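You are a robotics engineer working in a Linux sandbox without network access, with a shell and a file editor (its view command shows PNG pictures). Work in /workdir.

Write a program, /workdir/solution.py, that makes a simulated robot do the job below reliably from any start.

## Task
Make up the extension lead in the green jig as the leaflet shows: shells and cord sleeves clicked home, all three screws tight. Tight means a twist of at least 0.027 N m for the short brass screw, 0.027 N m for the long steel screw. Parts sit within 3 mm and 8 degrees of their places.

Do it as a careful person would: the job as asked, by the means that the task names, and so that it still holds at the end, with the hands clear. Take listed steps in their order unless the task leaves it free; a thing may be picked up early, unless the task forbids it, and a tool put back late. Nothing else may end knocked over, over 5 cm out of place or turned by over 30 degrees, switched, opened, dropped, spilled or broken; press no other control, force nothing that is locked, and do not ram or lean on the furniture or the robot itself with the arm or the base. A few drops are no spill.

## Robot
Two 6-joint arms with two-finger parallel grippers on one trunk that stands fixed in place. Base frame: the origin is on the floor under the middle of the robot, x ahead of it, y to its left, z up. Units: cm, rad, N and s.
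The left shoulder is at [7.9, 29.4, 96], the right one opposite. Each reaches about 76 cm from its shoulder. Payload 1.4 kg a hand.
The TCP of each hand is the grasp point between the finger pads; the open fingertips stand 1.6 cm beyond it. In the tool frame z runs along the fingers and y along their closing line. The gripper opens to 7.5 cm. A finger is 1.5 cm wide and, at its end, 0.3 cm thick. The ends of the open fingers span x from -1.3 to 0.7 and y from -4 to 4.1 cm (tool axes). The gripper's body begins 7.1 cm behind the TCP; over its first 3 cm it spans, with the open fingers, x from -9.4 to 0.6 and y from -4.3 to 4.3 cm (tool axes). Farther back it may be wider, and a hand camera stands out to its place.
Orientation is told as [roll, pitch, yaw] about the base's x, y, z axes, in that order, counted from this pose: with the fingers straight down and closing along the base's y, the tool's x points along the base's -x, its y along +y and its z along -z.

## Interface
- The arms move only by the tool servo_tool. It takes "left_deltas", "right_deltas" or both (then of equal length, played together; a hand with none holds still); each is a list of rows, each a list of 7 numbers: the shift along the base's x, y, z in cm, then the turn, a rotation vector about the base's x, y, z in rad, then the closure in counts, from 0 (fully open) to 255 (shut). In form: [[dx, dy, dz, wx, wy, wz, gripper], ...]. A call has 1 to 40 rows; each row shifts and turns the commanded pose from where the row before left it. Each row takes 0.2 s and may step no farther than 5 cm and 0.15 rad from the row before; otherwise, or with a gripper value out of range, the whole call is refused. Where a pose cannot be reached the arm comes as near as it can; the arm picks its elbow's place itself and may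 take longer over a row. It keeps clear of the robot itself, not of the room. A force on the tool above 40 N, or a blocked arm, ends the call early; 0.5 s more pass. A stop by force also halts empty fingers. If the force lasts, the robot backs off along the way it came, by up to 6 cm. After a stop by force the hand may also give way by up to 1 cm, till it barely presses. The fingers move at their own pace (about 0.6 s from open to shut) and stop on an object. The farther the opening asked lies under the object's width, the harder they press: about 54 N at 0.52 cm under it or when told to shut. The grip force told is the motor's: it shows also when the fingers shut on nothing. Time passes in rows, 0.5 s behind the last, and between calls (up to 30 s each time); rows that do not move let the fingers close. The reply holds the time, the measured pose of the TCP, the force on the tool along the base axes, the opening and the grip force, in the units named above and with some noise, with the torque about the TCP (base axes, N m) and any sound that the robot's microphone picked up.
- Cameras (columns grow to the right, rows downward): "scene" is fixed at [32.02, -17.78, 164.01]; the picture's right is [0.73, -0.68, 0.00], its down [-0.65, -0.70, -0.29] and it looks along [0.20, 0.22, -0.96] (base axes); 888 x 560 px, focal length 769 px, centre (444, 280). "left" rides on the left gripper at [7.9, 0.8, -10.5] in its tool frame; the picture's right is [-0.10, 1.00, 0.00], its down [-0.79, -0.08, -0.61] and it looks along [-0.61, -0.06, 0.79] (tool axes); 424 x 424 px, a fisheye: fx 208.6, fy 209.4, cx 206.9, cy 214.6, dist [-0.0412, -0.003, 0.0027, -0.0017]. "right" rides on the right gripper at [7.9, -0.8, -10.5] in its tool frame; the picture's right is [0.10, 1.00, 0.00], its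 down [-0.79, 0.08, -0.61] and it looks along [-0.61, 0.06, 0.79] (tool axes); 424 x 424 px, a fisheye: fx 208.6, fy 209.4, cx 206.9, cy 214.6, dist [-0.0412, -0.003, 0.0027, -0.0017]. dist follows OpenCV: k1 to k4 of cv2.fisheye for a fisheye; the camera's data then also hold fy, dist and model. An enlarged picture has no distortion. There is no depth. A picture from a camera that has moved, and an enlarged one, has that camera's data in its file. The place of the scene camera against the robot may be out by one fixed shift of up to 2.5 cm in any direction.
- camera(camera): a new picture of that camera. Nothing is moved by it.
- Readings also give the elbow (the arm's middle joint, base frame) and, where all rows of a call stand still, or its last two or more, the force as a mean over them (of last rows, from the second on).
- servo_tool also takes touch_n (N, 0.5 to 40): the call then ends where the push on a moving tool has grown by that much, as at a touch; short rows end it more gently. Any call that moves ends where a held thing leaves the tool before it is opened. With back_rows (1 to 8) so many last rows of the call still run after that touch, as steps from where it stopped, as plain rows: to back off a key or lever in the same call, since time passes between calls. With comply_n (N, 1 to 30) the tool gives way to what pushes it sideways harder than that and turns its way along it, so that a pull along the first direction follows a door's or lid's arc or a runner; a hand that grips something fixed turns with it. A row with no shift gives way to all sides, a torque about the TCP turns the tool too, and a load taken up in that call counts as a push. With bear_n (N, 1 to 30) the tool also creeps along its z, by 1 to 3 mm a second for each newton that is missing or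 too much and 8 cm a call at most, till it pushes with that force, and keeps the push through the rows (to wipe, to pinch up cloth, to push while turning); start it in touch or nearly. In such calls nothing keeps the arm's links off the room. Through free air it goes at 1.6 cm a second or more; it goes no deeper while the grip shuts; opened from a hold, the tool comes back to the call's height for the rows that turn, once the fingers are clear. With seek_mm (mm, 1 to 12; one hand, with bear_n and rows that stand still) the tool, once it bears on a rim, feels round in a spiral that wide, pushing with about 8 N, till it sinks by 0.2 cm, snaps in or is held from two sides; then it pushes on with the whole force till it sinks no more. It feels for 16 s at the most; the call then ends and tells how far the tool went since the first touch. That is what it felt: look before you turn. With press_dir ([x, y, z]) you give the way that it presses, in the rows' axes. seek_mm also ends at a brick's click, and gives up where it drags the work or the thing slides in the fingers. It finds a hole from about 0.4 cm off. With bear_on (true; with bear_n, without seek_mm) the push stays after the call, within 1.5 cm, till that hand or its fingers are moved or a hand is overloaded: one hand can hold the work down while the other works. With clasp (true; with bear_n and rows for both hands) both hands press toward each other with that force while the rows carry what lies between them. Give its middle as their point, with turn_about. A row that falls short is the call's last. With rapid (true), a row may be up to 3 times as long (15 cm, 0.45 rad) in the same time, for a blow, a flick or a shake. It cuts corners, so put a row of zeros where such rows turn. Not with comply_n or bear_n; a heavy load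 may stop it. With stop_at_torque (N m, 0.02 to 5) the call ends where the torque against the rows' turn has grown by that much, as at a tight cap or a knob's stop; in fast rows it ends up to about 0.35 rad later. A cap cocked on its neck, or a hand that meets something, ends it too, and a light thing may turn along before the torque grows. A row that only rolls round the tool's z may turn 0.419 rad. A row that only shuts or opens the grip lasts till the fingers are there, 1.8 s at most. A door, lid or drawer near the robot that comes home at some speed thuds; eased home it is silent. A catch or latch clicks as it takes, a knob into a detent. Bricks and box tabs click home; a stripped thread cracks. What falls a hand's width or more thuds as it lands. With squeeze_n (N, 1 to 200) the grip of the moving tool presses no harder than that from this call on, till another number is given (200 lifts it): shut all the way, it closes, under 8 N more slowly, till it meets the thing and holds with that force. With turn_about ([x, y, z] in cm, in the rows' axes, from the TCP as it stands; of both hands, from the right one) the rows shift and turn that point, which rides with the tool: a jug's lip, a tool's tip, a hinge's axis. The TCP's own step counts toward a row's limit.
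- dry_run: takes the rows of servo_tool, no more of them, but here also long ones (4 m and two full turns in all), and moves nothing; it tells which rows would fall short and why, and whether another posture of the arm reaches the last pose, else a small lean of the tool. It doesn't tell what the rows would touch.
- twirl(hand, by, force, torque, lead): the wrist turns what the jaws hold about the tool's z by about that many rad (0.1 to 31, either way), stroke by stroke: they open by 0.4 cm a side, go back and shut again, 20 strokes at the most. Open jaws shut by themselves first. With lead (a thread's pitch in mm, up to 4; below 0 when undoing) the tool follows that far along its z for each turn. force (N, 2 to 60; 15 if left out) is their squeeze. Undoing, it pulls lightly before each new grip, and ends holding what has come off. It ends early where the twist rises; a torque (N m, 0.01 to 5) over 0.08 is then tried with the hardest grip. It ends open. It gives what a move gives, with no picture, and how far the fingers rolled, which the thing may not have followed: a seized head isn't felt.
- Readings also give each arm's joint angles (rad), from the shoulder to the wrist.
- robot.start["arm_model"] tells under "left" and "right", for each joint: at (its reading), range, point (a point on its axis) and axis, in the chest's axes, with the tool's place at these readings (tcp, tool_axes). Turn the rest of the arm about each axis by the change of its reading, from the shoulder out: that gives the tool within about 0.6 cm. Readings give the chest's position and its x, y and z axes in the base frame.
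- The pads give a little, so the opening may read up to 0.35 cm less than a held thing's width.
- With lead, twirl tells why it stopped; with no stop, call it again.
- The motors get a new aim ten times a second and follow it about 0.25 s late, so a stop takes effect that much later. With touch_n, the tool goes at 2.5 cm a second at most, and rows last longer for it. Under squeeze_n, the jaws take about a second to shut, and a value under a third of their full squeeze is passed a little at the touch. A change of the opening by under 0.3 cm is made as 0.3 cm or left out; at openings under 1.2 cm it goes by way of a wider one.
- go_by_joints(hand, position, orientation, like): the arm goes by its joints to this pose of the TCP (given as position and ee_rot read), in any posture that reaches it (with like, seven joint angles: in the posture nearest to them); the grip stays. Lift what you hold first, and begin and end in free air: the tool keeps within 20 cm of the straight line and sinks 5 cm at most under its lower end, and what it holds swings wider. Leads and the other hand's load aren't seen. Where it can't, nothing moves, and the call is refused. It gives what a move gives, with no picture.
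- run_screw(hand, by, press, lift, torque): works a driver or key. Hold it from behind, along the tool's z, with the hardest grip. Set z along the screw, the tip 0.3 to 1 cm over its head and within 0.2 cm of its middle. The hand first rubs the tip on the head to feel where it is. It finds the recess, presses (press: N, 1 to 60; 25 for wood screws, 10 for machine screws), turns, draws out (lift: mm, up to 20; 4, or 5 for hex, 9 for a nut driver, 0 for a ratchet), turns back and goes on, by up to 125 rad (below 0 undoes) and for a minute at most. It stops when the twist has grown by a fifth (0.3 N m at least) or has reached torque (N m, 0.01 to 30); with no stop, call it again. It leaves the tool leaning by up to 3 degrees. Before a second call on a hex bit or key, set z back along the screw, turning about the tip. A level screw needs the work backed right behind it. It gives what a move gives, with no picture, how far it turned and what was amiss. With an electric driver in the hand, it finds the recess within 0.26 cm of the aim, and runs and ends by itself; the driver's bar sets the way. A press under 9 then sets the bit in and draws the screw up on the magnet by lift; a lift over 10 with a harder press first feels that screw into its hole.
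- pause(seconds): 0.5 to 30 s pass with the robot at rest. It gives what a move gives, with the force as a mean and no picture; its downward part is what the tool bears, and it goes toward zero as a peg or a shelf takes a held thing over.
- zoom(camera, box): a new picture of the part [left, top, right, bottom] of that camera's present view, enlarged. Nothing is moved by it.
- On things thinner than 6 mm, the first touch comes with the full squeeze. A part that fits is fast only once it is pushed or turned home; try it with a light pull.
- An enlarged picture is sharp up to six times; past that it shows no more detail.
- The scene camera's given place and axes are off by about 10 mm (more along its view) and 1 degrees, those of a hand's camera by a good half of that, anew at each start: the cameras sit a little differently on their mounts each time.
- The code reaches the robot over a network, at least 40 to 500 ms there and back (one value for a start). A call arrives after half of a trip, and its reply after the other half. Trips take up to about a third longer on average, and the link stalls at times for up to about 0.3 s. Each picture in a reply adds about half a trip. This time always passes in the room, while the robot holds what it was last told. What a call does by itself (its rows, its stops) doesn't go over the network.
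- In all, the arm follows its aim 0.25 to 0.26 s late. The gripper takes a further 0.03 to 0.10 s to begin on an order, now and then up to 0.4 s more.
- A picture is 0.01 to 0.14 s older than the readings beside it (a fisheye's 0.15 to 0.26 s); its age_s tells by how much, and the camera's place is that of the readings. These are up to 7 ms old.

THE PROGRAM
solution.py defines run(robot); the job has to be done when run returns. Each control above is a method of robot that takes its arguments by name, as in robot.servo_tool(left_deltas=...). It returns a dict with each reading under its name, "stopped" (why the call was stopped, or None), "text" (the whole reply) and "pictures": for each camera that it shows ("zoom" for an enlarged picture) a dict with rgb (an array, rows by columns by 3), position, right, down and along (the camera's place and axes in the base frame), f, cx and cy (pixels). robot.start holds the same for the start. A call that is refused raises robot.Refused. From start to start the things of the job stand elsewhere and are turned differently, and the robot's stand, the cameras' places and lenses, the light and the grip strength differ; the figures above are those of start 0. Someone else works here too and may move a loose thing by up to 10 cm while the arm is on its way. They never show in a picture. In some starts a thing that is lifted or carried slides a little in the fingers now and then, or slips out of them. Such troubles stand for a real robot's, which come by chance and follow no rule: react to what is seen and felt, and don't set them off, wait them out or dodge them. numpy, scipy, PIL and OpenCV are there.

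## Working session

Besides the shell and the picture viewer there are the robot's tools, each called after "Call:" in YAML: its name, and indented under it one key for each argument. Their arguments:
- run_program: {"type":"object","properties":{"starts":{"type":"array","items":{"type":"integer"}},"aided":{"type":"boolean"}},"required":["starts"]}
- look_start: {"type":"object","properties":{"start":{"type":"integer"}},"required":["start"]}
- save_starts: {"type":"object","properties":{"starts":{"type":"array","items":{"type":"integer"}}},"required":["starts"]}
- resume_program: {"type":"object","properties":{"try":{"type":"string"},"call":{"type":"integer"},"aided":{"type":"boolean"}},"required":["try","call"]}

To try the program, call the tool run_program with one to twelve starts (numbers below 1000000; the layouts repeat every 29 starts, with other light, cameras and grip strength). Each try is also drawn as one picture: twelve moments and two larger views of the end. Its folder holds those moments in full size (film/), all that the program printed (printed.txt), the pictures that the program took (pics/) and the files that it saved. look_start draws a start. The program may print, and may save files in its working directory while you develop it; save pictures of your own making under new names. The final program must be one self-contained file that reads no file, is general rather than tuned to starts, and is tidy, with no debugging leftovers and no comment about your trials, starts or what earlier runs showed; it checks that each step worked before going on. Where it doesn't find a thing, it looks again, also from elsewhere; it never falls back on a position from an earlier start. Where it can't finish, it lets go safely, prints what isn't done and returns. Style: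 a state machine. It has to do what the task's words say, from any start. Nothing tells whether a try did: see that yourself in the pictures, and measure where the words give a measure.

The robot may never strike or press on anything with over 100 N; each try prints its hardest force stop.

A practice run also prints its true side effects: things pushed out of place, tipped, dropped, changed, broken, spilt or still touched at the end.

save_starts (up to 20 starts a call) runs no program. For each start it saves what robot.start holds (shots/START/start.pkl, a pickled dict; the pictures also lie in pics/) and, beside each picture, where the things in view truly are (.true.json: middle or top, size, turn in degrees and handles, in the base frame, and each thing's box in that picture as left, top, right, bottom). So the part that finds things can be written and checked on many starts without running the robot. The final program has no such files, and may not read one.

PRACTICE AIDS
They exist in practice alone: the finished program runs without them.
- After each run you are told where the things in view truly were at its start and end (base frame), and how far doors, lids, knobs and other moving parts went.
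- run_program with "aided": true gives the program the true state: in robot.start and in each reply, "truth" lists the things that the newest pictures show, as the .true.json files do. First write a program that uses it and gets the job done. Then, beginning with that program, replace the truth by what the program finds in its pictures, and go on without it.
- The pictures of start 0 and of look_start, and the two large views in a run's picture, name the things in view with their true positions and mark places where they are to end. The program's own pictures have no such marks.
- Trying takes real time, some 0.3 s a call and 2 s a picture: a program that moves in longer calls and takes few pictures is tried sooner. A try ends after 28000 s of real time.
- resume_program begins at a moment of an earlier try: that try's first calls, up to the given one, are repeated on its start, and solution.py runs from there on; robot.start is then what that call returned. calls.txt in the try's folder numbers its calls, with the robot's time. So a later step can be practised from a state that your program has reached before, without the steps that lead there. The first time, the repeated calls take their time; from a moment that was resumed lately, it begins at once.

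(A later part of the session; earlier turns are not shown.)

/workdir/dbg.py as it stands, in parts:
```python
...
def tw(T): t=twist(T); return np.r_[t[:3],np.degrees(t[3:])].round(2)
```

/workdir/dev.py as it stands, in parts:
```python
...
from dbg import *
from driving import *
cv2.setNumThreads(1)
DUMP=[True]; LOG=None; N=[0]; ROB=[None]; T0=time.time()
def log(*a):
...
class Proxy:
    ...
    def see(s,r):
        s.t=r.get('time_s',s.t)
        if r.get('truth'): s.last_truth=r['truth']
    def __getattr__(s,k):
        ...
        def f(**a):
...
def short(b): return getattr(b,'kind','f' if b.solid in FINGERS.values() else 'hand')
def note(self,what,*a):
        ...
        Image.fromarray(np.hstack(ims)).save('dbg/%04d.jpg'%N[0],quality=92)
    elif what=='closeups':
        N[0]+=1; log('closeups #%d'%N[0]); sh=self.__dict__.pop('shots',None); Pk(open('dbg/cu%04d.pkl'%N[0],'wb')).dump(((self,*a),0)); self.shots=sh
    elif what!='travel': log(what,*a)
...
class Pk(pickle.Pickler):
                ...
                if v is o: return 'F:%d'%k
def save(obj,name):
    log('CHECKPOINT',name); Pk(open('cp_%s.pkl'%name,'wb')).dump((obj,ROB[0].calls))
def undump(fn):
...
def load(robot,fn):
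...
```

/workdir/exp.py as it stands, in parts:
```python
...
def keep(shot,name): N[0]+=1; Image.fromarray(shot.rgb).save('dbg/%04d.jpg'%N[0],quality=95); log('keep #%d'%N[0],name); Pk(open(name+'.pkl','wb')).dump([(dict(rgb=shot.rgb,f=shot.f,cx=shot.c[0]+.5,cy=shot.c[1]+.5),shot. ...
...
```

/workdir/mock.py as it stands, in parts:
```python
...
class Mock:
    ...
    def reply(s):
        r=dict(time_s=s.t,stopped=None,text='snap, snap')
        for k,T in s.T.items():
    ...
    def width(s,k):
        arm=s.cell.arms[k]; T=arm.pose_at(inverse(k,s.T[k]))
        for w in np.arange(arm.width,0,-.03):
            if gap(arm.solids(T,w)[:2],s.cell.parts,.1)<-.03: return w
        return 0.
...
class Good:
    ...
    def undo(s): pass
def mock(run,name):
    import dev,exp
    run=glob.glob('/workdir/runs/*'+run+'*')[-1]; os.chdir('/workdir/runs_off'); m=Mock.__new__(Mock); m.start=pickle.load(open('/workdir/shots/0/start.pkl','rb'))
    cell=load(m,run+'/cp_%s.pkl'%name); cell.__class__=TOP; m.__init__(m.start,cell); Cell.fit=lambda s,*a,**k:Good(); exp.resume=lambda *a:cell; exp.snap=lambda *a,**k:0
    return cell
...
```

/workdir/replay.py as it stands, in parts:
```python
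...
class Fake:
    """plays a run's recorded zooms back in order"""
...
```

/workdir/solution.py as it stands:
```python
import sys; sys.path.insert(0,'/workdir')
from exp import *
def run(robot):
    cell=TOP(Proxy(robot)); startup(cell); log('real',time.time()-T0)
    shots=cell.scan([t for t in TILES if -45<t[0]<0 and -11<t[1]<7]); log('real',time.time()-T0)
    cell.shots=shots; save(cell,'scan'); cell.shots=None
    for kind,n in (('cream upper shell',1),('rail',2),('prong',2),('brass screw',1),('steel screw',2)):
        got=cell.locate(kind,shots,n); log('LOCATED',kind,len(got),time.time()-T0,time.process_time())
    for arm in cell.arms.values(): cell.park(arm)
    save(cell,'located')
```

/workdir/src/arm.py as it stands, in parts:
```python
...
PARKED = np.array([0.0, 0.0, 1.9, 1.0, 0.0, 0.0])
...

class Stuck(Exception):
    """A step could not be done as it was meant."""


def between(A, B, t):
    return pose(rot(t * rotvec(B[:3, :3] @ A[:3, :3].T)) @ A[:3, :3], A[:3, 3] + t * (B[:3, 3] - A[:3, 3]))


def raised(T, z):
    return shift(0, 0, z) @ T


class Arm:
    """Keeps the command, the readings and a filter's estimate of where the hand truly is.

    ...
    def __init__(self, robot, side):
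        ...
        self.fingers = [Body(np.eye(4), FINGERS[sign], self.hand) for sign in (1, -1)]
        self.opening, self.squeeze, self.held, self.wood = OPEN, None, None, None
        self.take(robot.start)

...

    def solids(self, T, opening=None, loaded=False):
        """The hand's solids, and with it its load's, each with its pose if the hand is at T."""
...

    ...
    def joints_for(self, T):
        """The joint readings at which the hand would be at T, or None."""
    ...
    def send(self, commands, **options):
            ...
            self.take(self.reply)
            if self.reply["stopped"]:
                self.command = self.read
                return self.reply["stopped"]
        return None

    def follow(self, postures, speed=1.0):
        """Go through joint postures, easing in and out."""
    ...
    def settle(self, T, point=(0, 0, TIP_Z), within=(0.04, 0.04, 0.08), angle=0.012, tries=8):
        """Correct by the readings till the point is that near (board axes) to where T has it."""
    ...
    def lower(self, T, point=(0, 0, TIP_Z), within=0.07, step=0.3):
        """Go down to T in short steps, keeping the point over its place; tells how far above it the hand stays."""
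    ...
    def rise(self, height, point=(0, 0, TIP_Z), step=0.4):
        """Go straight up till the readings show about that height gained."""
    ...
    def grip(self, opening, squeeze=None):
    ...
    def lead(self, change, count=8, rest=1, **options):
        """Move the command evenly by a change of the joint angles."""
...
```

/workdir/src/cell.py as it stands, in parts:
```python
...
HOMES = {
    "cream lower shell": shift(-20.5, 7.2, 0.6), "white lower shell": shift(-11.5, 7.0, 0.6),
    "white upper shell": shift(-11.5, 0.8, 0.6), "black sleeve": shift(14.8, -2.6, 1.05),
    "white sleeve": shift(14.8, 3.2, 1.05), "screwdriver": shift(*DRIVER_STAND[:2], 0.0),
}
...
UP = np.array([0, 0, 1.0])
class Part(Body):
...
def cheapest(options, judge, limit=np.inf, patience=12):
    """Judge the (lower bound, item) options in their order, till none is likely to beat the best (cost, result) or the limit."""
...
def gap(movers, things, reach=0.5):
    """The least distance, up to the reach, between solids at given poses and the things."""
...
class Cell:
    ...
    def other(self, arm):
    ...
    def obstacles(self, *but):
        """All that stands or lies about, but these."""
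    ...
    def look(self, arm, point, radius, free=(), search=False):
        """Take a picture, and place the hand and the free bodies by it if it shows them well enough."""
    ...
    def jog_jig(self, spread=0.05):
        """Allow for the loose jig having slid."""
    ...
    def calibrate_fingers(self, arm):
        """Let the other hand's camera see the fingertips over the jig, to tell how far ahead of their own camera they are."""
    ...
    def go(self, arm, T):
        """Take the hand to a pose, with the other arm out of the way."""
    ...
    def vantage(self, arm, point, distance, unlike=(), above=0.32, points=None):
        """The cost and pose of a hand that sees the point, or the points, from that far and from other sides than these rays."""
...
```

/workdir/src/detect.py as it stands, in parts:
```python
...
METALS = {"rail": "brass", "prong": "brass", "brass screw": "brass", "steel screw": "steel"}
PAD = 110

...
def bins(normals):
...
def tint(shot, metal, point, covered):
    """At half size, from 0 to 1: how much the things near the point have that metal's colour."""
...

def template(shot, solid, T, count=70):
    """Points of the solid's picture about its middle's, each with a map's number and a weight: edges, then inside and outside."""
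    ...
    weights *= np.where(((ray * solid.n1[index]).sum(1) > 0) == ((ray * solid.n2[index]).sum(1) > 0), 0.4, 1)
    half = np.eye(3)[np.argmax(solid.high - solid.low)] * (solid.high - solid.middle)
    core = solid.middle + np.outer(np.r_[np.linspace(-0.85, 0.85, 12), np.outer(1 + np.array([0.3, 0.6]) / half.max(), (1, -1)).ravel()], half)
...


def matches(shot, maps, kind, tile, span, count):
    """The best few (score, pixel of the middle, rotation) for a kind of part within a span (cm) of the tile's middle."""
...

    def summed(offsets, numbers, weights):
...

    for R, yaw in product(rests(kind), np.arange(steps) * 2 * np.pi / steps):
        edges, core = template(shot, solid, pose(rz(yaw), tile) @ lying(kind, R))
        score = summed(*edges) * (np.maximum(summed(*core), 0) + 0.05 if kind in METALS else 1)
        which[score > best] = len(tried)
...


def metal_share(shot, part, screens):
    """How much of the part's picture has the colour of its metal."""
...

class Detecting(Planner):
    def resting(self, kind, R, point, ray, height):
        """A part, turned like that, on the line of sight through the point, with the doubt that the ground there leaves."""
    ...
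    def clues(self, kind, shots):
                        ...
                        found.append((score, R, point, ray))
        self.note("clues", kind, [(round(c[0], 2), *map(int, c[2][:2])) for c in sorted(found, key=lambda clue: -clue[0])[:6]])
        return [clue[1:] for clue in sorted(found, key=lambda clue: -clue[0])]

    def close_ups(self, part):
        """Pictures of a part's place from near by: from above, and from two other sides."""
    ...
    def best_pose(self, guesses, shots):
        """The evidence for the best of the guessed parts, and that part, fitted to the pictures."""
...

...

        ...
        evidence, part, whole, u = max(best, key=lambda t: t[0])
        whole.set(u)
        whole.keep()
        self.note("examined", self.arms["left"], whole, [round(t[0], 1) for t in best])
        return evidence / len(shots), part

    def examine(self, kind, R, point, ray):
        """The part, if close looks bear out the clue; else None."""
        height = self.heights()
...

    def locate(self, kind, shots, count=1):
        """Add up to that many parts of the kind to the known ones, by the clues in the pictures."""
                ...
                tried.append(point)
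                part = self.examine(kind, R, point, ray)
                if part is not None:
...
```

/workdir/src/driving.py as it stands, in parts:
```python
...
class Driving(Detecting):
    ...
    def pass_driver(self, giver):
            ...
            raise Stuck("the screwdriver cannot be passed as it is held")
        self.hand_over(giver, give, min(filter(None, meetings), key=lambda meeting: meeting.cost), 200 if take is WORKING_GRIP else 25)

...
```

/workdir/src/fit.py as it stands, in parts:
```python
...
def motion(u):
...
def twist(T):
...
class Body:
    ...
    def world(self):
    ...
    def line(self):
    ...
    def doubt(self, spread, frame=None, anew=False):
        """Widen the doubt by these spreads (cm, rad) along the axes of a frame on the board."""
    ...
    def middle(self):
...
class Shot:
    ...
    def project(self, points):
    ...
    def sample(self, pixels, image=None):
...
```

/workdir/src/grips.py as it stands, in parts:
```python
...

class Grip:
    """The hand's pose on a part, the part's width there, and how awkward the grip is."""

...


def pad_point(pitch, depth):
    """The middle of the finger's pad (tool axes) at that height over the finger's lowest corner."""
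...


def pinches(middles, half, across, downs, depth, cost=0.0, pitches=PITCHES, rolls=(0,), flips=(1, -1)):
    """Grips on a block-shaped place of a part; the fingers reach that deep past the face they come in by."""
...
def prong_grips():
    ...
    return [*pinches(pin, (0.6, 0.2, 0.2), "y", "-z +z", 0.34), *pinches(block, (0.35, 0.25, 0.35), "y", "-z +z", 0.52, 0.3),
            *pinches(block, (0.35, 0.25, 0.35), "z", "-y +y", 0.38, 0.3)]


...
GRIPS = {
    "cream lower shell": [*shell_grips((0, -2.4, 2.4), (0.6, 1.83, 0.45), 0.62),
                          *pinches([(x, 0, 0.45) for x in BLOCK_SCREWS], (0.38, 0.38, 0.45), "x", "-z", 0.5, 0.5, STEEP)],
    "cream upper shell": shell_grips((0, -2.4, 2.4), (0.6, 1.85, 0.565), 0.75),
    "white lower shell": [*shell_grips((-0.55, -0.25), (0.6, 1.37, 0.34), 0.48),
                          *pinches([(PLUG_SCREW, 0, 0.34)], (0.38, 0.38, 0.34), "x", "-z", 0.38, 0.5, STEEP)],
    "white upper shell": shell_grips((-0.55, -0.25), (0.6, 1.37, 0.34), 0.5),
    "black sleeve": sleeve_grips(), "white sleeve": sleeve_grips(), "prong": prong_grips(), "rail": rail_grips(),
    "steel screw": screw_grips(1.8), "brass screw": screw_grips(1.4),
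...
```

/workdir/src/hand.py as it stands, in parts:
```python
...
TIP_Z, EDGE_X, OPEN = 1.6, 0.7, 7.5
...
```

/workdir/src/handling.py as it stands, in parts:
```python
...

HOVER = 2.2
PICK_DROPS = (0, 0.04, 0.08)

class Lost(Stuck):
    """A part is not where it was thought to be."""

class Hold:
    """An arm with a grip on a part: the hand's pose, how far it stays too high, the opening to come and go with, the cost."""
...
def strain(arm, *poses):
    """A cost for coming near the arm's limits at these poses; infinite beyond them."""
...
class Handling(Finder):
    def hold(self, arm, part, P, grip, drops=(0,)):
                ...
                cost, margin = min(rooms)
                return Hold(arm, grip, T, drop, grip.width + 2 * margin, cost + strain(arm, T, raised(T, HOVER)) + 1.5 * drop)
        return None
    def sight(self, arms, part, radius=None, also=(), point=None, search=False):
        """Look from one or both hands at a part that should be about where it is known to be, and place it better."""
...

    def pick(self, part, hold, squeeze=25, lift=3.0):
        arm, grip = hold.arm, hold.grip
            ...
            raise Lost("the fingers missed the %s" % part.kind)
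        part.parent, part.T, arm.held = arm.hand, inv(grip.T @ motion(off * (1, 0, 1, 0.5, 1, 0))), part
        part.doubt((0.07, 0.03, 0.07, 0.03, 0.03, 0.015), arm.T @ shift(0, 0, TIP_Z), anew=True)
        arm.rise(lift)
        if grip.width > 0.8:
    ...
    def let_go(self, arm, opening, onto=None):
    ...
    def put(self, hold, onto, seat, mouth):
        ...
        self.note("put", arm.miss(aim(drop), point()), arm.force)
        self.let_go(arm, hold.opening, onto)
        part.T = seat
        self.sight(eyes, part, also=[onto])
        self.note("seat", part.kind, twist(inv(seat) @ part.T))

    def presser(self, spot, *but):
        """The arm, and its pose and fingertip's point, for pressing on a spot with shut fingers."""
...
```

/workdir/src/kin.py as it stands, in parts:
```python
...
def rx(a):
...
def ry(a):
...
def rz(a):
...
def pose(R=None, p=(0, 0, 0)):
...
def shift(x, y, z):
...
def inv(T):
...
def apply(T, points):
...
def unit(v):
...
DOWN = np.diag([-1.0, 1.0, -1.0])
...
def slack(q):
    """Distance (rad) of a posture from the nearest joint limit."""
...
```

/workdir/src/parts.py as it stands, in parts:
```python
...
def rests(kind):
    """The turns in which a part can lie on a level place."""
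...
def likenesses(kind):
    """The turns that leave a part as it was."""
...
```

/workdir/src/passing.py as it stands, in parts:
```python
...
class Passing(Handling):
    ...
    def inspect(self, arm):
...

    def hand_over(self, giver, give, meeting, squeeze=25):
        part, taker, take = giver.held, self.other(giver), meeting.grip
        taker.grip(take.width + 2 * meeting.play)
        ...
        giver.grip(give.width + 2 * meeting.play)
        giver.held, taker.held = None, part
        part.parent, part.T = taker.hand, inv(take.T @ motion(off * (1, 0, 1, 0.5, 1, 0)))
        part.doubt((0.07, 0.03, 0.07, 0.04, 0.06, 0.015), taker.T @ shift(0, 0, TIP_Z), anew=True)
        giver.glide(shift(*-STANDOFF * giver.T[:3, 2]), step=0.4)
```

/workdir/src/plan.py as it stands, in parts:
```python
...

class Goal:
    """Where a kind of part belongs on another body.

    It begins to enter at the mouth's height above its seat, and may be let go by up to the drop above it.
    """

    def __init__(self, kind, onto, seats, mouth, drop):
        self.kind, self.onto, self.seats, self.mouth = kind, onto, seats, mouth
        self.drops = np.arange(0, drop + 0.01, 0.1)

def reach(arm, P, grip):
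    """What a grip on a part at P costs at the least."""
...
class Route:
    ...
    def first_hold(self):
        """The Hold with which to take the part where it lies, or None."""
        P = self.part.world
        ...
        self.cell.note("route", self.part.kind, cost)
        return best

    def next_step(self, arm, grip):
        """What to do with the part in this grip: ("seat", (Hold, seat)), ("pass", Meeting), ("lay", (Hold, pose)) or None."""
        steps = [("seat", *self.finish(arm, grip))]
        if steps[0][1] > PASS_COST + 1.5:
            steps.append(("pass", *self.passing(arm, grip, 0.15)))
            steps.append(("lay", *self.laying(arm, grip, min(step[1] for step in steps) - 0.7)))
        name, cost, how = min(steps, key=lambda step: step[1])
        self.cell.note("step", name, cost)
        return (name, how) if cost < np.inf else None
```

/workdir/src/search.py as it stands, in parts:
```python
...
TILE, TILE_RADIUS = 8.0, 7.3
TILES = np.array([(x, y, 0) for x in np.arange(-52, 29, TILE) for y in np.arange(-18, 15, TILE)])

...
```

View /workdir/pics/a.png

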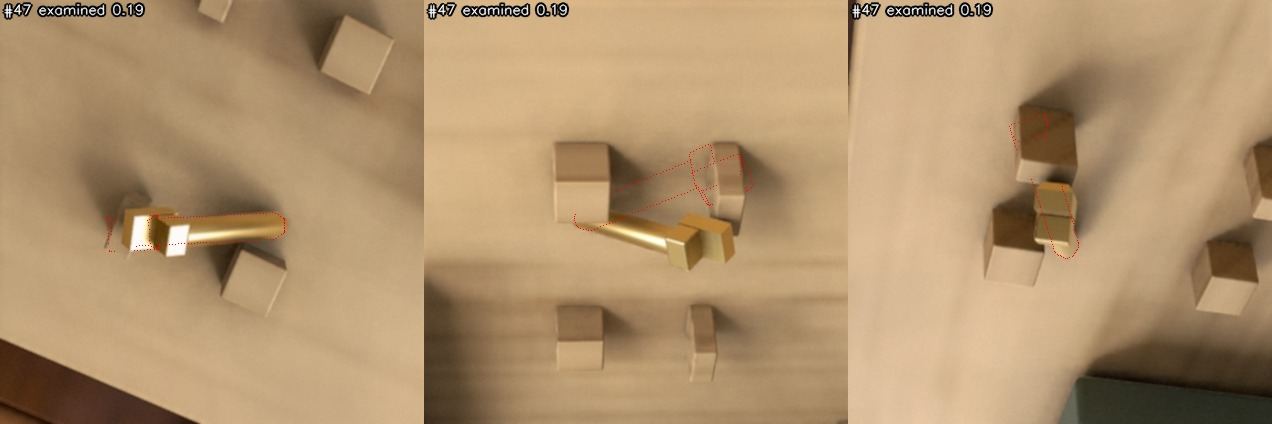

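```bash
cd /workdir; cat > ed.py <<'E'
def sub(fn,a,b,n=1):
    fn='/workdir/'+(fn if '/' in fn or fn in('dev.py','exp.py','mock.py') else 'src/'+fn)
    s=open(fn).read(); assert a in s,(fn,a); open(fn,'w').write(s.replace(a,b) if n==0 else s.replace(a,b,n))
def cut(fn,a,b,new):
    """replace from a up to (not including) b; b=None: to the end"""
    fn='/workdir/src/'+fn; s=open(fn).read(); i=s.index(a); j=len(s) if b is None else s.index(b,i+1); open(fn,'w').write(s[:i]+new+s[j:])
E
python3 - <<'E'
from ed import *
cut('detect.py','    def examine(self','    def locate(','''    def guesses(self, kind, R, point, ray, pitches=(0,)):
        """The ways in which a part could lie at a clue, along the line that the clue's rotation gives it."""
        height = self.heights()
        yaw = next(np.arctan2(*(R @ rest.T)[1::-1, 0]) for rest in rests(kind) if (R @ rest.T)[2, 2] > 0.999)
        turns = [rz(yaw + flip) @ ry(pitch) @ rest for rest, flip, pitch in product(rests(kind), (0, np.pi), pitches)]
        turns = [A for k, A in enumerate(turns) if not any(np.allclose(A, B @ S[:3, :3]) for B in turns[:k] for S in likenesses(kind))]
        return [self.resting(kind, turn, point, ray, height) for turn in turns]

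    def recognise(self, kind, clue, shots):
        """The part, level or propped up at one end, if the close pictures bear out the clue; else None."""
        screens = self.obstacles(self.room, self.jig_slab, self.board, self.jig)
        steep = min(0.45, 1.0 / SOLIDS[kind].radius)
        found = [(-np.inf, None)]
        for pitches in ((0,), (-steep, steep)):
            evidence, part = self.best_pose(self.guesses(kind, *clue, pitches), shots)
            colour = np.mean([metal_share(shot, part, screens) for shot in shots])
            self.note("found", kind, evidence, colour, twist(part.T))
            if colour > 0.3:
                found.append((evidence / SOLIDS[kind].radius, part))
            if colour < 0.1 or found[-1][0] > 14:
                break
        evidence, part = max(found, key=lambda f: f[0])
        return part if evidence > 5 else None

    def examine(self, kind, clue):
        shots = list(self.close_ups(self.guesses(kind, *clue)[0]))
        self.note("closeups", kind, clue, shots)
        return self.recognise(kind, clue, shots) if len(shots) > 1 else None

''')
sub('detect.py','self.examine(kind, R, point, ray)','self.examine(kind, (R, point, ray))')
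sub('detect.py','''        whole.set(u)
        whole.keep()
        self.note("examined", self.arms["left"], whole, [round(t[0], 1) for t in best])
''','''        whole.set(u)
        self.note("examined", self.arms["left"], whole, [round(t[0], 1) for t in best])
        T = part.T
        whole.undo()
        part.T = T
        part.doubt((0.08, 0.08, 0.06, 0.05, 0.05, 0.03), pose(None, part.middle), anew=True)
''')
sub('detect.py','''found[-1][0] > 14:''','''found[-1][0] > (14 if kind == "prong" else 8):''')
E
cat > t5.py <<'E'
from replay import *
os.chdir('/workdir/runs_off')
cell,g,shots=load(Fake('046_start12'),'/workdir/runs/046_start12/dbg/cu0046.pkl'); cell.__class__=Driving
p=g[0]; t=time.time()
print(cell.recognise('prong',(p.T[:3,:3],p.middle,unit(p.middle-shots[0].camera.world[:3,3])),shots),time.time()-t)
print(open('log.txt').read())
E
python3 t5.py
```

```text
None 16.683102130889893
[0 0s] examined #1 l 0.30/0.12/0.16 u2=10 prong:0.19/1276(-14) | p:0.34,0.02,0.46,7.0,-1.1,16.6 [np.float64(-17.9), np.float64(-23.7), np.float64(-34.2), np.float64(-27.8)]
[0 0s] found prong -5.976 0.432 [-11.643  -7.683   0.414  -0.713   2.992  -0.163]
[0 0s] examined #2 l 0.27/0.16/0.21 u2=10 prong:0.21/1533(-10) | p:-0.03,-0.02,0.51,6.5,0.7,18.7 [np.float64(-13.9), np.float64(-24.6), np.float64(-22.4), np.float64(-36.7)]
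[0 0s] found prong -4.643 0.685 [-11.537  -7.537   0.885   0.621  -2.676   0.478]
```

```bash
cd /workdir; python3 - <<'E'
from ed import *
cut('detect.py','    def guesses(self','    def examine(','''    def level_guesses(self, kind, R, point, ray):
        """The ways in which a part could lie level at a clue, along the line that the clue's rotation gives it."""
        height = self.heights()
        yaw = next(np.arctan2(*(R @ rest.T)[1::-1, 0]) for rest in rests(kind) if (R @ rest.T)[2, 2] > 0.999)
        return [self.resting(kind, turn, point, ray, height)
                for turn in unlike(kind, [rz(yaw + flip) @ rest for rest, flip in product(rests(kind), (0, np.pi))])]

    def recognise(self, kind, clue, shots):
        """The part, level or propped up, if the close pictures bear out the clue; else None."""
        screens = self.obstacles(self.room, self.jig_slab, self.board, self.jig)
        found = [(0, None)]
        for propped in (False, True)[:1 + (kind in METALS)]:
            guesses = propped_guesses(kind, *clue[:2], shots, screens) if propped else self.level_guesses(kind, *clue)
            evidence, part = self.best_pose(guesses, shots)
            colour = np.mean([metal_share(shot, part, screens) for shot in shots])
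            self.note("found", kind, evidence, colour, twist(part.T))
            if colour > 0.3:
                found.append((evidence / EVIDENCE.get(kind, 50), part))
            if colour < 0.1 or found[-1][0] > 0.7:
                break
        evidence, part = max(found, key=lambda f: f[0])
        return part if evidence > 0.35 else None

''')
sub('detect.py','self.guesses(kind, *clue)[0]','self.level_guesses(kind, *clue)[0]')
sub('detect.py','PAD = 110','EVIDENCE = {"rail": 35, "prong": 32, "brass screw": 16, "steel screw": 14}\nPAD = 110')
sub('detect.py','''class Detecting(''','''def unlike(kind, turns):
    """Those of the turns that differ for a part of this kind."""
    return [A for k, A in enumerate(turns) if not any(np.allclose(A, B @ S[:3, :3]) for B in turns[:k] for S in likenesses(kind))]


def propped_guesses(kind, R, point, shots, screens):
    """The ways in which a metal part could lie along the line in space that has its colour in all the pictures."""
    solid, random = SOLIDS[kind], np.random.default_rng(0)
    planes = [cv2.GaussianBlur(tint(shot, METALS[kind], point, screens), (0, 0), 3) for shot in shots]
    steps, weights = core(solid)
    mean, spread = np.r_[point, R @ unit(steps[0])], np.array([0.5, 0.5, 0.5, 0.25, 0.25, 0.4])
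    for _ in range(8):
        lines = mean + spread * random.normal(size=(1500, 6))
        points = lines[:, None, :3] + (steps @ unit(steps[0]))[:, None] * unit(lines[:, None, 3:])
        score = sum(shot.sample(shot.project(points) / 2, plane) @ weights for shot, plane in zip(shots, planes))
        best = lines[np.argsort(-score)[:80]]
        best[:, 3:] = unit(best[:, 3:])
        mean, spread = best.mean(0), best.std(0)
    frame = rz(np.arctan2(mean[4], mean[3])) @ ry(-np.arcsin(unit(mean[3:])[2]))
    along = np.eye(3) if steps[0, 0] else ry(np.pi / 2)
    turns = [frame @ rz(flip) @ rx(roll) @ along for flip, roll in product((0, np.pi), np.arange(8) * np.pi / 4)]
    return [Part(kind, pose(turn, mean[:3] - turn @ solid.middle)).doubt((0.15, 0.12, 0.12, 0.25, 0.1, 0.1), pose(frame, mean[:3]))
            for turn in unlike(kind, turns)]


class Detecting(''')
cut('detect.py','    half = np.eye(3)[np.argmax','def matches','''    steps, signs = core(solid)
    return [(pixels - middle, bins(np.c_[-t[:, 1], t[:, 0]]), weights / weights.sum()),
            (shot.project(apply(T, solid.middle + steps)) - middle, np.full(len(steps), 8), signs)]


''')
sub('detect.py','def template(','''def core(solid):
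    """Steps from the solid's middle along its length, with weights: positive inside it, negative just past its ends."""
    half = np.eye(3)[np.argmax(solid.high - solid.low)] * (solid.high - solid.middle)
    shares = np.r_[np.linspace(-0.85, 0.85, 12), np.outer(1 + np.array([0.3, 0.6]) / half.max(), (1, -1)).ravel()]
    return np.outer(shares, half), np.where(np.abs(shares) < 1, 1 / 12, -0.17)


def template(''')
sub('detect.py','edges, core = template','edges, inside = template'); sub('detect.py','summed(*core)','summed(*inside)')
sub('detect.py','[round(t[0], 1) for t in best]','[int(t[0]) for t in best]'); sub('detect.py','(round(c[0], 2), *map','(int(100 * c[0]), *map')
E
grep -n "def unit" -A3 src/kin.py; python3 t5.py;python3 -c "
from PIL import Image; Image.open('runs_off/dbg/0002.jpg').save('pics/a.png')"
```

```text
56:def unit(v):
57-    v = np.asarray(v, float)
58-    return v / np.linalg.norm(v, axis=-1, keepdims=True)
59-
<cell.Part object at 0x7fae087d88a0> 15.6011061668396
[0 0s] examined #1 l 0.30/0.12/0.16 u2=10 prong:0.19/1276(-14) | p:0.34,0.02,0.46,7.0,-1.1,16.6 [-17, -23, -34, -27]
[0 0s] found prong -5.976 0.432 [-11.643  -7.683   0.414  -0.713   2.992  -0.163]
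[0 0s] examined #2 l 0.63/0.65/0.55 u2=13 prong:0.62/1497(96) | p:-0.11,-0.01,0.07,-15.8,-13.7,-3.5 [90, 90, 23, 5]
[0 0s] found prong 30.187 0.717 [-11.521  -7.489   0.911  -0.983   0.164  -2.679]
```

```bash
cd /workdir
grep -h -i "heard\|snap" runs/02[4-7]*/log.txt | head -8 | cut -c1-250; grep -h STOPPED runs/*/log.txt | cut -d']' -f2 | cut -c1-150 | sort | uniq -c | sort -rn | head; sed -n 1,12p src/kin.py; grep -n "^def " src/kin.py; grep -n "Goal(" runs/03[0-7]*/solution.py | head -3 | cut -c1-260
```

```text
[239 442s] SOUND heard: snap, snap
heard: snap, snap
[260 475s] SOUND heard: snap, snap
heard: snap, snap
      3  STOPPED stopped in row 15 (right hand): the torque grew by the amount asked; the commanded pose is now the measured one
      1  STOPPED stopped in row 6 (right hand): the arm was blocked (hand on something outside); the commanded pose is now the measured one
      1  STOPPED stopped in row 5 (right hand): the arm was blocked (hand on something outside); the commanded pose is now the measured one
      1  STOPPED stopped in row 32 (right hand): the torque grew by the amount asked; the commanded pose is now the measured one
      1  STOPPED stopped in row 29 (right hand): the torque grew by the amount asked; the commanded pose is now the measured one
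      1  STOPPED stopped in row 16 (right hand): the torque grew by the amount asked; the commanded pose is now the measured one
      1  STOPPED stopped in row 14 (right hand): the torque grew by the amount asked; the commanded pose is now the measured one
from functools import cache
from itertools import islice, product

import numpy as np
from scipy.spatial.transform import Rotation

# ---------------------------------------------------------------- rigid motions


def rot(v):
    """Rotation matrix of a rotation vector."""
    x, y, z = float(v[0]), float(v[1]), float(v[2])
10:def rot(v):
20:def rotvec(R):
24:def rx(a):
28:def ry(a):
32:def rz(a):
36:def pose(R=None, p=(0, 0, 0)):
44:def shift(x, y, z):
48:def inv(T):
52:def apply(T, points):
56:def unit(v):
61:def wrap(a, period=2 * np.pi):
75:def chain(side, q):
92:def forward(side, q):
96:def jacobian(side, q, at=None):
103:def inverse(side, T):
123:def slack(q):
128:def read_joints(side, reply):
133:def read_pose(side, reply):
runs/030_start0/solution.py:7:    g=Goal('steel screw',cell.P['cream upper shell'],[shift(0.9,0,1.81)@S for S in spins(12)],1.12,.2)
runs/031_start0/solution.py:7:    g=Goal('steel screw',cell.P['cream upper shell'],[shift(0.9,0,1.81)@S for S in spins(12)],1.12,.2)
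runs/032_start0/solution.py:7:    g=Goal('steel screw',cell.P['cream upper shell'],[shift(0.9,0,1.81)@S for S in spins(12)],1.12,.2)
```

```bash
cd /workdir; grep -h "press(" runs/02[4-7]*/solution.py | sort -u | cut -c1-200; cat runs/045_start0/solution.py | tail -12 | cut -c1-220
cat > src/job.py <<'E'
from driving import *

# ---------------------------------------------------------------- the job, as a state machine

Step = namedtuple("Step", "kind onto seats mouth drops spots", defaults=[()])
POLES = (POLE_Y, -POLE_Y)
BLOCK, PLUG, BLOCK_LID, PLUG_LID = "cream lower shell", "white lower shell", "cream upper shell", "white upper shell"

# A part begins to enter at the mouth's height above its seat, is let go within the drops above it, and is pressed at the spots.
LEAFLET = [
    Step(BLOCK, "jig", [(0, BLOCK_Y, JIG_SEAT)], 1.25, (0, 0.6)),
    Step(PLUG, "jig", [(PLUG_X, PLUG_Y, JIG_SEAT)], 1.05, (0, 0.5)),
    *[Step("prong", PLUG, [(-2.25, y, 0.55) for y in POLES], 0.5, (0, 0.2))] * 2,
    *[Step("rail", BLOCK, [(RAIL_X, y, 0.75) for y in POLES], 0.7, (0, 0.3))] * 2,
    Step("black sleeve", BLOCK, [(4.82, 0, BLOCK_SEAM)], 0.45, (0, 0.1), [(-0.45, 0, 0.14)]),
    Step("white sleeve", PLUG, [(1.87, 0, PLUG_SEAM)], 0.45, (0, 0.1), [(-0.45, 0, 0.14)]),
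    Step(BLOCK_LID, BLOCK, [(0, 0, BLOCK_SEAM)], 0.6, (0, 0.4), [(x, 0, 1.13) for x in (-0.5, 2.6, -3.0)]),
    Step(PLUG_LID, PLUG, [(0, 0, PLUG_SEAM)], 0.5, (0, 0.3), [(x, 0, 0.66) for x in (0.15, -1.1, 0.8)]),
    *[Step("steel screw", BLOCK_LID, [(x, 0, 1.37) for x in BLOCK_SCREWS], 1.56, (0.44, 0.64))] * 2,
    Step("brass screw", PLUG_LID, [(PLUG_SCREW, 0, 0.9)], 1.2, (0.3, 0.6)),
]
SCATTERED = ((BLOCK_LID, 1), ("rail", 2), ("prong", 2), ("brass screw", 1), ("steel screw", 2))
TROUBLES_PER_STEP = 8

State = Enum("State", "SURVEY NEXT FIND PICK ROUTE PASS LAY SEAT CHECK PRESS FETCH TIGHTEN STOW RECOVER FINISH END")


class Job(Driving):
    def __init__(self, robot):
        super().__init__(robot)
        self.todo, self.seated, self.tight = list(LEAFLET), [], []
        self.part = self.route = self.how = self.seat = self.trouble = None
        self.last_seen, self.troubles, self.state = np.array([-24.0, -2.0, 0.0]), 0, State.SURVEY

    def run(self):
        while self.state is not State.END:
            self.note("state", self.state.name)
            try:
                self.state = getattr(self, "on_" + self.state.name.lower())()
            except (Stuck, self.robot.Refused) as trouble:
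                self.note("trouble", trouble)
                self.trouble, self.troubles = trouble, self.troubles + 1
                self.state = State.END if self.state is State.FINISH else State.RECOVER

    @property
    def holder(self):
        return next((arm for arm in self.arms.values() if arm.held is not None), None)

    def loose(self, kind):
        return [part for part in self.parts if part.kind == kind and part not in self.seated]

    def goal(self):
        step = self.todo[0]
        onto = next(body for body in [self.jig] + self.seated if body.kind == step.onto)
        taken = [part.T[:3, 3] for part in self.seated if part.parent is onto]
        free = [seat for seat in step.seats if all(np.linalg.norm(place - seat) > 0.7 for place in taken)]
        return Goal(onto, [shift(*seat) @ S for seat in free for S in likenesses(step.kind)], step.mouth, step.drops)

    def forget(self, part):
        self.last_seen = part.middle
        self.parts.remove(part)
        self.part = None

    # ---- states

    def on_survey(self):
        left, right = self.arms["left"], self.arms["right"]
        right.follow([PARKED])
        self.register(left)
        left.follow([PARKED])
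        self.register(right)
        self.parts = [Part(kind, T).doubt((0.05, 0.05, 0.03, 0.01, 0.01, 0.01)) for kind, T in HOMES.items()]
        self.learn_arm(right, [(0, 0, 0), (12, 0, 0), (-12, -3, 0), (0, 0, 0)])
        self.learn_arm(left, [(-14, -3, 0), (-26, -3, 0), (-4, -3, 0), (-20, -4, 0)])
        for arm in (left, right):
            self.calibrate_fingers(arm)
        shots = self.scan([tile for tile in TILES if -45 < tile[0] < 0 and tile[1] < 7])
        for kind, count in SCATTERED:
            self.locate(kind, shots, count)
        return State.NEXT

    def on_next(self):
        self.part, self.troubles = None, 0
        return State.PICK if self.todo else State.FETCH

    def on_find(self):
        """Look for a part of the present step, in widening rings round where it was last seen."""
        distances = np.linalg.norm((TILES - self.last_seen)[:, :2], axis=1)
        for near, far in ((-1, 7), (7, 15), (15, 28), (28, np.inf)):
            if self.locate(self.todo[0].kind, self.scan([tile for tile, d in zip(TILES, distances) if near < d <= far])):
                return State.PICK
        raise Stuck("no %s is to be seen" % self.todo[0].kind)

    def on_pick(self):
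        routes = [Route(self, part, self.goal()) for part in self.loose(self.todo[0].kind)]
        if not routes:
            return State.FIND
        _, hold, self.route = min(((*route.first_hold(), route) for route in routes), key=lambda option: option[0])
        self.part = self.route.part
        if hold is None:
            raise Stuck("the fingers cannot get at the %s" % self.part.kind)
        self.pick(self.part, hold)
        return State.ROUTE

    def on_route(self):
        arm = self.holder
        if "screw" in self.part.kind:
            self.inspect(arm)
        name, self.how = self.route.next_step(arm, arm.present_grip())
        return State[name]

    def on_pass(self):
        self.hand_over(self.holder, self.how)
        return State.ROUTE

    def on_lay(self):
        hold, place = self.how
        self.put(hold, self.board, place, 0.6)
        return State.PICK

    def on_seat(self):
        hold, self.seat = self.how
        self.put(hold, self.route.goal.onto, self.seat, self.todo[0].mouth)
        self.route = self.how = None
        return State.CHECK

    def on_check(self):
        step, off = self.todo[0], twist(inv(self.seat) @ self.part.T)
        self.note("check", step.kind, off)
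        if np.hypot(*off[:2]) > 0.2 or off[2] > (0.55 if step.spots else 0.17) or np.hypot(*off[3:5]) > 0.14:
            raise Stuck("the %s does not sit in its place" % step.kind)
        if step.spots:
            return State.PRESS
        self.seated.append(self.part)
        self.todo.pop(0)
        return State.NEXT

    def on_press(self):
        if not any(self.press(self.part, spot) for spot in self.todo[0].spots):
            raise Stuck("the %s does not click" % self.part.kind)
        self.seated.append(self.part)
        self.todo.pop(0)
        return State.NEXT

    def on_fetch(self):
        return State.FINISH

    def on_recover(self):
        return State.FINISH

    def on_finish(self):
        return State.END
E
python3 - <<'E'
from ed import *
sub('kin.py','from functools import cache','from collections import namedtuple\nfrom enum import Enum\nfrom functools import cache')
cut('plan.py','class Goal:','def reach(','''class Goal:
    """The seats of a part on another body, the height above them at which it enters, and those at which it may be let go."""

    def __init__(self, onto, seats, mouth, drops):
        self.onto, self.seats, self.mouth, self.drops = onto, seats, mouth, np.arange(drops[0], drops[1] + 0.01, 0.1)


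''')
sub('handling.py','+ 1.5 * drop)','+ 1.5 * (drop - drops[0]))')
sub('plan.py','''        """The Hold with which to take the part where it lies, or None."""''','''        """The cost, and the Hold with which to take the part where it lies (or None)."""''')
sub('plan.py','''        return best

    def next_step''','''        return cost, best

    def next_step''')
cut('plan.py','    def next_step',None,'''    def next_step(self, arm, grip):
        """What to do with the part in this grip: ("SEAT", (Hold, seat)), ("PASS", Meeting) or ("LAY", (Hold, pose))."""
        steps = [("SEAT", *self.finish(arm, grip))]
        if steps[0][1] > PASS_COST + 1.5:
            steps.append(("PASS", *self.passing(arm, grip, 0.15)))
            steps.append(("LAY", *self.laying(arm, grip, min(step[1] for step in steps) - 0.7)))
        name, cost, how = min(steps, key=lambda step: step[1])
        self.cell.note("step", name, cost)
        if cost == np.inf:
            raise Stuck("the %s cannot be taken on as it is held" % self.part.kind)
        return name, how
''')
# grips remember their width on the arm
sub('arm.py','''class Stuck(Exception):
    """A step could not be done as it was meant."""
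''','''class Stuck(Exception):
    """A step could not be done as it was meant."""


class Lost(Stuck):
    """A part is not where it was thought to be."""


class Grip:
    """The hand's pose on a part, the part's width there, and how awkward the grip is."""

    def __init__(self, T, width, cost=0.0):
        self.T, self.width, self.cost = T, width, cost
''')
cut('handling.py','class Lost','class Hold','')
cut('grips.py','class Grip','def pad_point','')
sub('arm.py','''    def solids(self, T''','''    def present_grip(self):
        return Grip(inv(self.held.T), self.held_width)

    def take_over(self, part, grip, off, spread):
        """Count the part as held, with a grip that the hand missed by a small motion; shutting takes out some of that."""
        self.held, self.held_width, self.shut_width = part, grip.width, self.width
        part.parent, part.T = self.hand, inv(grip.T @ motion(off * (1, 0, 1, 0.5, 1, 0)))
        part.doubt(spread, self.T @ shift(0, 0, TIP_Z), anew=True)

    def solids(self, T''')
sub('arm.py','self.held, self.wood = OPEN, None, None, None','self.held, self.wood = OPEN, None, None, None\n        self.held_width = self.shut_width = self.clicks = 0')
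sub('arm.py','''            if self.reply["stopped"]:
                self.command = self.read
''','''            self.clicks += any(line.startswith("heard") and ("snap" in line or "click" in line) for line in self.reply["text"].splitlines())
            if self.reply["stopped"]:
                self.command = self.read
            if self.held is not None and self.opening == 0 and self.width < 0.6 * self.shut_width + 0.02:
                raise Lost("the %s has slipped out" % self.held.kind)
            if self.reply["stopped"]:
''')
cut('handling.py','        part.parent, part.T, arm.held = arm.hand','        arm.rise(lift)','        arm.take_over(part, grip, off, (0.07, 0.03, 0.07, 0.03, 0.03, 0.015))\n')
cut('passing.py','        giver.held, taker.held = None, part','        giver.glide','''        giver.held = None
        taker.take_over(part, take, off, (0.07, 0.03, 0.07, 0.04, 0.06, 0.015))
''')
sub('passing.py','''    def hand_over(self, giver, give, meeting, squeeze=25):
        part, taker, take = giver.held, self.other(giver), meeting.grip''','''    def hand_over(self, giver, meeting, squeeze=SQUEEZE):
        part, taker, give, take = giver.held, self.other(giver), giver.present_grip(), meeting.grip''')
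sub('driving.py','self.hand_over(giver, give, min(','self.hand_over(giver, min(')
sub('handling.py','squeeze=25, lift','squeeze=SQUEEZE, lift'); sub('handling.py','HOVER = 2.2','HOVER, SQUEEZE, PUSHES = 2.2, 15, (10, 14, 17, 20, 22.5, 25)')
cut('handling.py','    def presser(',None,'''    def presser(self, spot):
        """The arm, and its pose and fingertip's point, for pressing on a spot with shut fingers."""
        def judge(item):
            cost, arm, T, point = item
            room = gap(arm.solids(raised(T, 0.25), 0.0), self.obstacles(), 0.2)
            return room > 0.03 and (cost + 4 * (0.2 - room), (arm, T, point))

        options = []
        for arm, yaw, pitch in product(self.arms.values(), np.radians(np.arange(0, 360, 30)), np.radians([0, -12, 12, -24, 24])):
            R, point = rz(yaw) @ DOWN @ ry(pitch), pad_point(pitch, 0.03)
            T = pose(R, spot - R @ point)
            cost = strain(arm, T, raised(T, HOVER)) + 3 * (pitch - 0.1) ** 2
            if cost < np.inf:
                cost += 0.1 * np.abs(arm.joints_for(T) - arm.q).sum() + max(0, 0.35 - slack(arm.joints_for(T)))
                options.append((cost, (cost, arm, T, point)))
        best = cheapest(options, judge)[1]
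        if best is None:
            raise Stuck("no fingertip gets at the place to be pressed")
        return best

    def push_home(self, arm, point):
        """Push the hand's point straight down, harder and harder, till something clicks; tells whether it did."""
        led, clicks = np.zeros(6), arm.clicks
        for force in PUSHES:
            step = arm.give(-force * UP, point) - led
            stopped = arm.lead(step, 4, 2)
            led = 0 * led if stopped else led + step
            self.note("press", force, arm.force, apply(arm.T, point))
            if stopped or arm.clicks > clicks:
                break
        arm.lead(-led, 6)
        self.jog_jig()
        return arm.clicks > clicks

    def press(self, part, spot):
        """Press on a spot of a part (its own axes) with shut fingers; tells whether it clicked."""
        arm, T, point = self.presser(apply(part.world, spot))
        arm.grip(0, SQUEEZE)
        self.go(arm, raised(T, 1.6))
        for height, within in ((1.2, 0.25), (0.5, 0.07)):
            arm.settle(raised(T, height), point, within=(within, within, 0.3), angle=0.03)
            self.sight([arm], part, also=[part.parent])
            T = shift(*apply(part.world, spot) - apply(T, point)) @ T
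        arm.lower(raised(T, -0.1), point, 0.1)
        clicked = self.push_home(arm, point)
        arm.rise(HOVER)
        part.doubt((0.05, 0.05, 0.2, 0.04, 0.04, 0.02), pose(None, part.middle), anew=True)
        self.sight([arm], part, also=[part.parent])
        return clicked
''')
sub('handling.py','''        self.let_go(arm, hold.opening, onto)
''','''        self.let_go(arm, hold.opening, onto)
        self.jog_jig()
''')
sub('search.py','np.arange(-18, 15, TILE)','np.arange(-10, 15, TILE)')
sub('grips.py','''*pinches(block, (0.35, 0.25, 0.35), "z", "-y +y", 0.38, 0.3)]''','''*pinches(block, (0.35, 0.25, 0.35), "z", "-y +y", 0.38, 0.3), *pinches(pin, (0.6, 0.2, 0.2), "z", "-y +y", 0.34, 0.4)]''')
sub('dev.py','from driving import *','from job import *')
sub('dev.py',"    elif what=='closeups':","""    elif what=='state':
        log('==',a[0],self.todo[0].kind if self.todo else '','real %.0f cpu %.0f'%(time.time()-T0,time.process_time()))
        if a[0] in ('NEXT','PRESS','CHECK','FETCH','TIGHTEN','STOW','RECOVER','FIND','PICK','ROUTE'):
            r,h,self.route,self.how=self.route,self.how,None,None; save(self,'%d'%ROB[0].calls,False); self.route,self.how=r,h
        if HOOK[0]: HOOK[0](self)
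    elif what=='closeups':""")
sub('dev.py',"DUMP=[True];","HOOK=[None]; DUMP=[True];")
sub('dev.py',"def save(obj,name):\n    log('CHECKPOINT',name);","def save(obj,name,say=True):\n    say and log('CHECKPOINT',name);")
sub('dev.py',"sh=self.__dict__.pop('shots',None); Pk(open('dbg/cu%04d.pkl'%N[0],'wb')).dump(((self,*a),0)); self.shots=sh","r,h,self.route,self.how=self.route,self.how,None,None; Pk(open('dbg/cu%04d.pkl'%N[0],'wb')).dump(((self,*a),0)); self.route,self.how=r,h")
E
cat > exp.py <<'E'
from dev import *
TOP=Job
def resume(robot,run,name):
    cell=load(robot,glob.glob('/workdir/runs/*'+run+'*')[-1]+'/cp_%s.pkl'%name)
    if getattr(cell,'part',None) is not None and cell.todo and cell.state.name=='ROUTE': cell.route=Route(cell,cell.part,cell.goal())
    return cell
def truth(name):
    t=getattr(ROB[0],'last_truth',[]); t=t if isinstance(t,list) else t.get('things',[])
    return [x for x in t if name in x.get('name','')]
def views(cell,arm,point,radius,n=3,dist=15,free=(),rays=None):
    rays=rays or []; point=np.array(point,float)
    for k in range(n):
        c,T=cell.vantage(arm,point,dist,rays)
        if T is None: break
        cell.go(arm,T); rays.append(unit(point-arm.camera.world[:3,3])); cell.look(arm,point,radius,free)
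        for b in free: log(short(b),tw(b.T),np.sqrt(np.diag(b.cov)))
def gdesc(h): 
    T=h.T; return '%s tilt=%s x=%s open=%.2f cost=%.2f gT=%s w=%.2f drop=%.2f'%(h.arm.side,np.degrees(np.arcsin(T[2,:2])).round(0),T[:2,0].round(1),h.opening,h.cost,h.grip.T[:3,3].round(2),h.grip.width,h.drop)
_pick,_put=Handling.pick,Handling.put
def pick(s,part,hold,*a,**k): log('PICK',gdesc(hold),tw(part.world)); return _pick(s,part,hold,*a,**k)
def put(s,hold,onto,seat,*a,**k): log('PUT',gdesc(hold),tw(seat)); return _put(s,hold,onto,seat,*a,**k)
Handling.pick,Handling.put=pick,put
E
cat > solution.py <<'E'
import sys; sys.path.insert(0,'/workdir')
from exp import *
def run(robot):
    Job(Proxy(robot)).run()
E
cat > t6.py <<'E'
# kinematic dry run of the whole job from a 'located' checkpoint
from mock import *
run=sys.argv[1]; old=mock(run,'located'); cell=Job.__new__(Job); cell.__dict__.update(old.__dict__); old.robot.r.cell=cell
for a in cell.arms.values(): a.clicks=0
cell.todo,cell.seated,cell.tight=list(LEAFLET),[],[]; cell.part=cell.route=cell.how=None; cell.troubles=0; cell.state=State.NEXT
cell.run()
print(os.popen("grep -E '==|PICK|PUT|route|step|trouble' log.txt | grep -vE '== (CHECK|NEXT|ROUTE|SEAT)' | cut -c1-150").read())
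E
sed -i "s/text='snap, snap'/text='heard: snap, snap'/" mock.py; python3 t6.py 046_start13
```

```text
        arm=cell.press(P[k],spot,[5,10,15,20,25,30])
    s=cell.P['s1']; d=cell.P['screwdriver']
    n0=Cell.note
    def note(self,what,*a):
        n0(self,what,*a)
        if what=='landed': log('true',[(x['centre'][2],x['yaw']) for n in ('steel',) for x in truth(n)][:1],[x['yaw'] for x in truth('jig')])
    Cell.note=note
    log('LEAN',cell.tighten(s,.27),R.q)
    save(cell,'tight')
    cell.pass_driver(R); R.grip(OPEN)
    P=HOMES['screwdriver']; h=cell.driver_hold(P); d.T=d.T@min(spins(120),key=lambda S:np.abs(d.T@S@h.grip.T-np.eye(4)).sum()); log(gdesc(h))
    cell.put(h,cell.board,P,4.3)
    save(cell,'stowed')
[185 0s] == PICK cream lower shell real 0 cpu 2
[185 0s] route cream lower shell 2.012
[185 0s] PICK left tilt=[-46.   0.] x=[ 0.  -0.7] open=1.86 cost=0.09 gT=[-1.9  -0.65  1.92] w=0.76 drop=0.00 [-20.5   7.2   0.6   0.    0.    0. ]
[199 25s] trouble the cream lower shell has slipped out
[199 25s] == RECOVER cream lower shell real 2 cpu 4
[199 25s] == FINISH cream lower shell real 2 cpu 4
```

```bash
cd /workdir; python3 - <<'E'
from ed import *
sub('mock.py',"        arm=s.cell.arms[k]; T=","        arm=s.cell.arms[k]\n        if arm.held is not None: return arm.shut_width\n        T=")
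E
time python3 t6.py 046_start13
```

```text
[185 0s] == PICK cream lower shell real 0 cpu 3
[185 0s] route cream lower shell 2.012
[185 0s] PICK left tilt=[-46.   0.] x=[ 0.  -0.7] open=1.86 cost=0.09 gT=[-1.9  -0.65  1.92] w=0.76 drop=0.00 [-20.5   7.2   0.6   0.    0.    0. ]
[199 25s] step SEAT 0.171
[199 25s] PUT left tilt=[-46.   0.] x=[ 0.  -0.7] open=1.86 cost=0.17 gT=[-1.9  -0.66  1.93] w=0.76 drop=0.00 [ 0.   -2.6   1.55  0.    0.    0.  ]
[218 55s] == PICK white lower shell real 4 cpu 8
[218 55s] route white lower shell 2.798
[218 55s] PICK right tilt=[-40.   0.] x=[ 0.  -0.8] open=1.20 cost=0.84 gT=[-0.46 -0.54  1.87] w=0.76 drop=0.00 [-11.5   7.    0.6   0.    0.    0. ]
[234 87s] step SEAT 0.484
[234 87s] PUT right tilt=[-40.  -0.] x=[ 0.  -0.8] open=1.20 cost=0.48 gT=[-0.46 -0.55  1.88] w=0.76 drop=0.00 [2.2  3.2  1.55 0.   0.   0.  ]
[251 110s] == PICK prong real 17 cpu 20
[251 110s] route prong 0.613
[251 110s] route prong 2.748
[251 110s] PICK right tilt=[ 2. -0.] x=[ 1.  -0.1] open=1.10 cost=0.24 gT=[-0.47  0.    1.67] w=0.40 drop=0.00 [ -4.82 -11.88  -0.76  15.63  -1.22 175
[266 139s] step SEAT 0.36
[266 139s] PUT right tilt=[12. -0.] x=[-1.  0.] open=1.50 cost=0.36 gT=[-0.47  0.    1.67] w=0.40 drop=0.00 [-2.25 -0.95  0.55  0.    0.    0.  ]
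[281 164s] == PICK prong real 22 cpu 25
[281 164s] route prong 3.392
[281 164s] PICK left tilt=[-22.  -0.] x=[ 0.2 -0.9] open=1.50 cost=0.12 gT=[-0.66  0.    1.69] w=0.40 drop=0.00 [-15.17  -1.73   0.26   8.62  -7.19 10
[298 195s] step LAY 3.431
[298 195s] == LAY prong real 25 cpu 28
[298 195s] PUT left tilt=[-21.   0.] x=[-0.9 -0. ] open=1.50 cost=0.42 gT=[-0.69 -0.    1.51] w=0.40 drop=0.20 [-7.   -8.5   0.24  0.   -9.17  0.  ]
[314 222s] == PICK prong real 26 cpu 29
[314 222s] route prong 1.212
[314 222s] PICK right tilt=[15.  0.] x=[-1.  0.] open=1.50 cost=0.22 gT=[-0.38  0.    1.65] w=0.40 drop=0.00 [-7.   -8.5   0.24  0.   -9.17  0.  ]
[330 254s] step SEAT 0.842
[330 254s] PUT right tilt=[24. -0.] x=[-0.9 -0. ] open=1.50 cost=0.84 gT=[-0.38  0.    1.65] w=0.40 drop=0.10 [-2.25  0.95  0.55  0.    0.    0.  ]
[345 275s] == PICK rail real 28 cpu 31
[345 275s] route rail 1.756
[345 275s] route rail inf
[345 275s] PICK left tilt=[-10.  -1.] x=[-0.9 -0.5] open=2.21 cost=0.00 gT=[-0.05  1.48  0.  ] w=1.11 drop=0.00 [ -33.65   -7.65   -0.17   38.96 -114.
[362 302s] step PASS 1.728
[362 302s] == PASS rail real 46 cpu 49
[381 337s] step SEAT 0.06
[381 337s] PUT right tilt=[-0. -0.] x=[-1. -0.] open=1.52 cost=0.06 gT=[ 2.85 -0.    1.79] w=0.42 drop=0.00 [-0.5  -0.95  0.75  0.    0.    0.  ]
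[399 371s] == PICK rail real 48 cpu 51
[399 371s] route rail inf
[399 371s] trouble the fingers cannot get at the rail
[399 371s] == RECOVER rail real 48 cpu 51
[399 371s] == FINISH rail real 48 cpu 51

real	0m51.149s
user	0m50.648s
sys	0m0.464s
```

```bash
cd /workdir; cat >> exp.py <<'E'
def truelog(cell):
    if cell.state.name in('CHECK','NEXT') and (cell.part is not None):
        J=truth('board'); 
        if not J: return
        Jx,Jy=J[0]['centre'][0],J[0]['centre'][1]+3; key=cell.part.kind.split(); key=key[0]+' cord' if 'sleeve' in key else cell.part.kind
        o=[np.array([-(t['centre'][1]-Jy),t['centre'][0]-Jx,t['centre'][2]-73,(t.get('yaw',0)+270)%360-180,t.get('tilt',0)]) for t in truth(key) if 'centre' in t]
        if o: log('TRUE',min(o,key=lambda v:np.linalg.norm(v[:3]-cell.part.middle)),'est',cell.part.middle.round(2))
HOOK[0]=truelog
E
cat > lg.sh <<'E'
#!/bin/bash
# lg.sh run [from-call] [to-call] : short view of a log
f=$(ls -d /workdir/runs/*$1* | tail -1)/log.txt
awk -v a=${2:-0} -v b=${3:-999999} '{n=substr($1,2)+0} n>=a && n<=b' $f | grep -E "${P:-==|PICK|PUT|trouble|check|TRUE|SOUND|STOP|shut|taken|put }" | grep -vE '== (CHECK|ROUTE|SEAT|PICK)' | sed -E 's/ +/ /g; s/\[ /[/g; s/ [0-9]+s\]/]/' | cut -c1-${W:-150}
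E
chmod +x lg.sh
```

```text
(no output)
```

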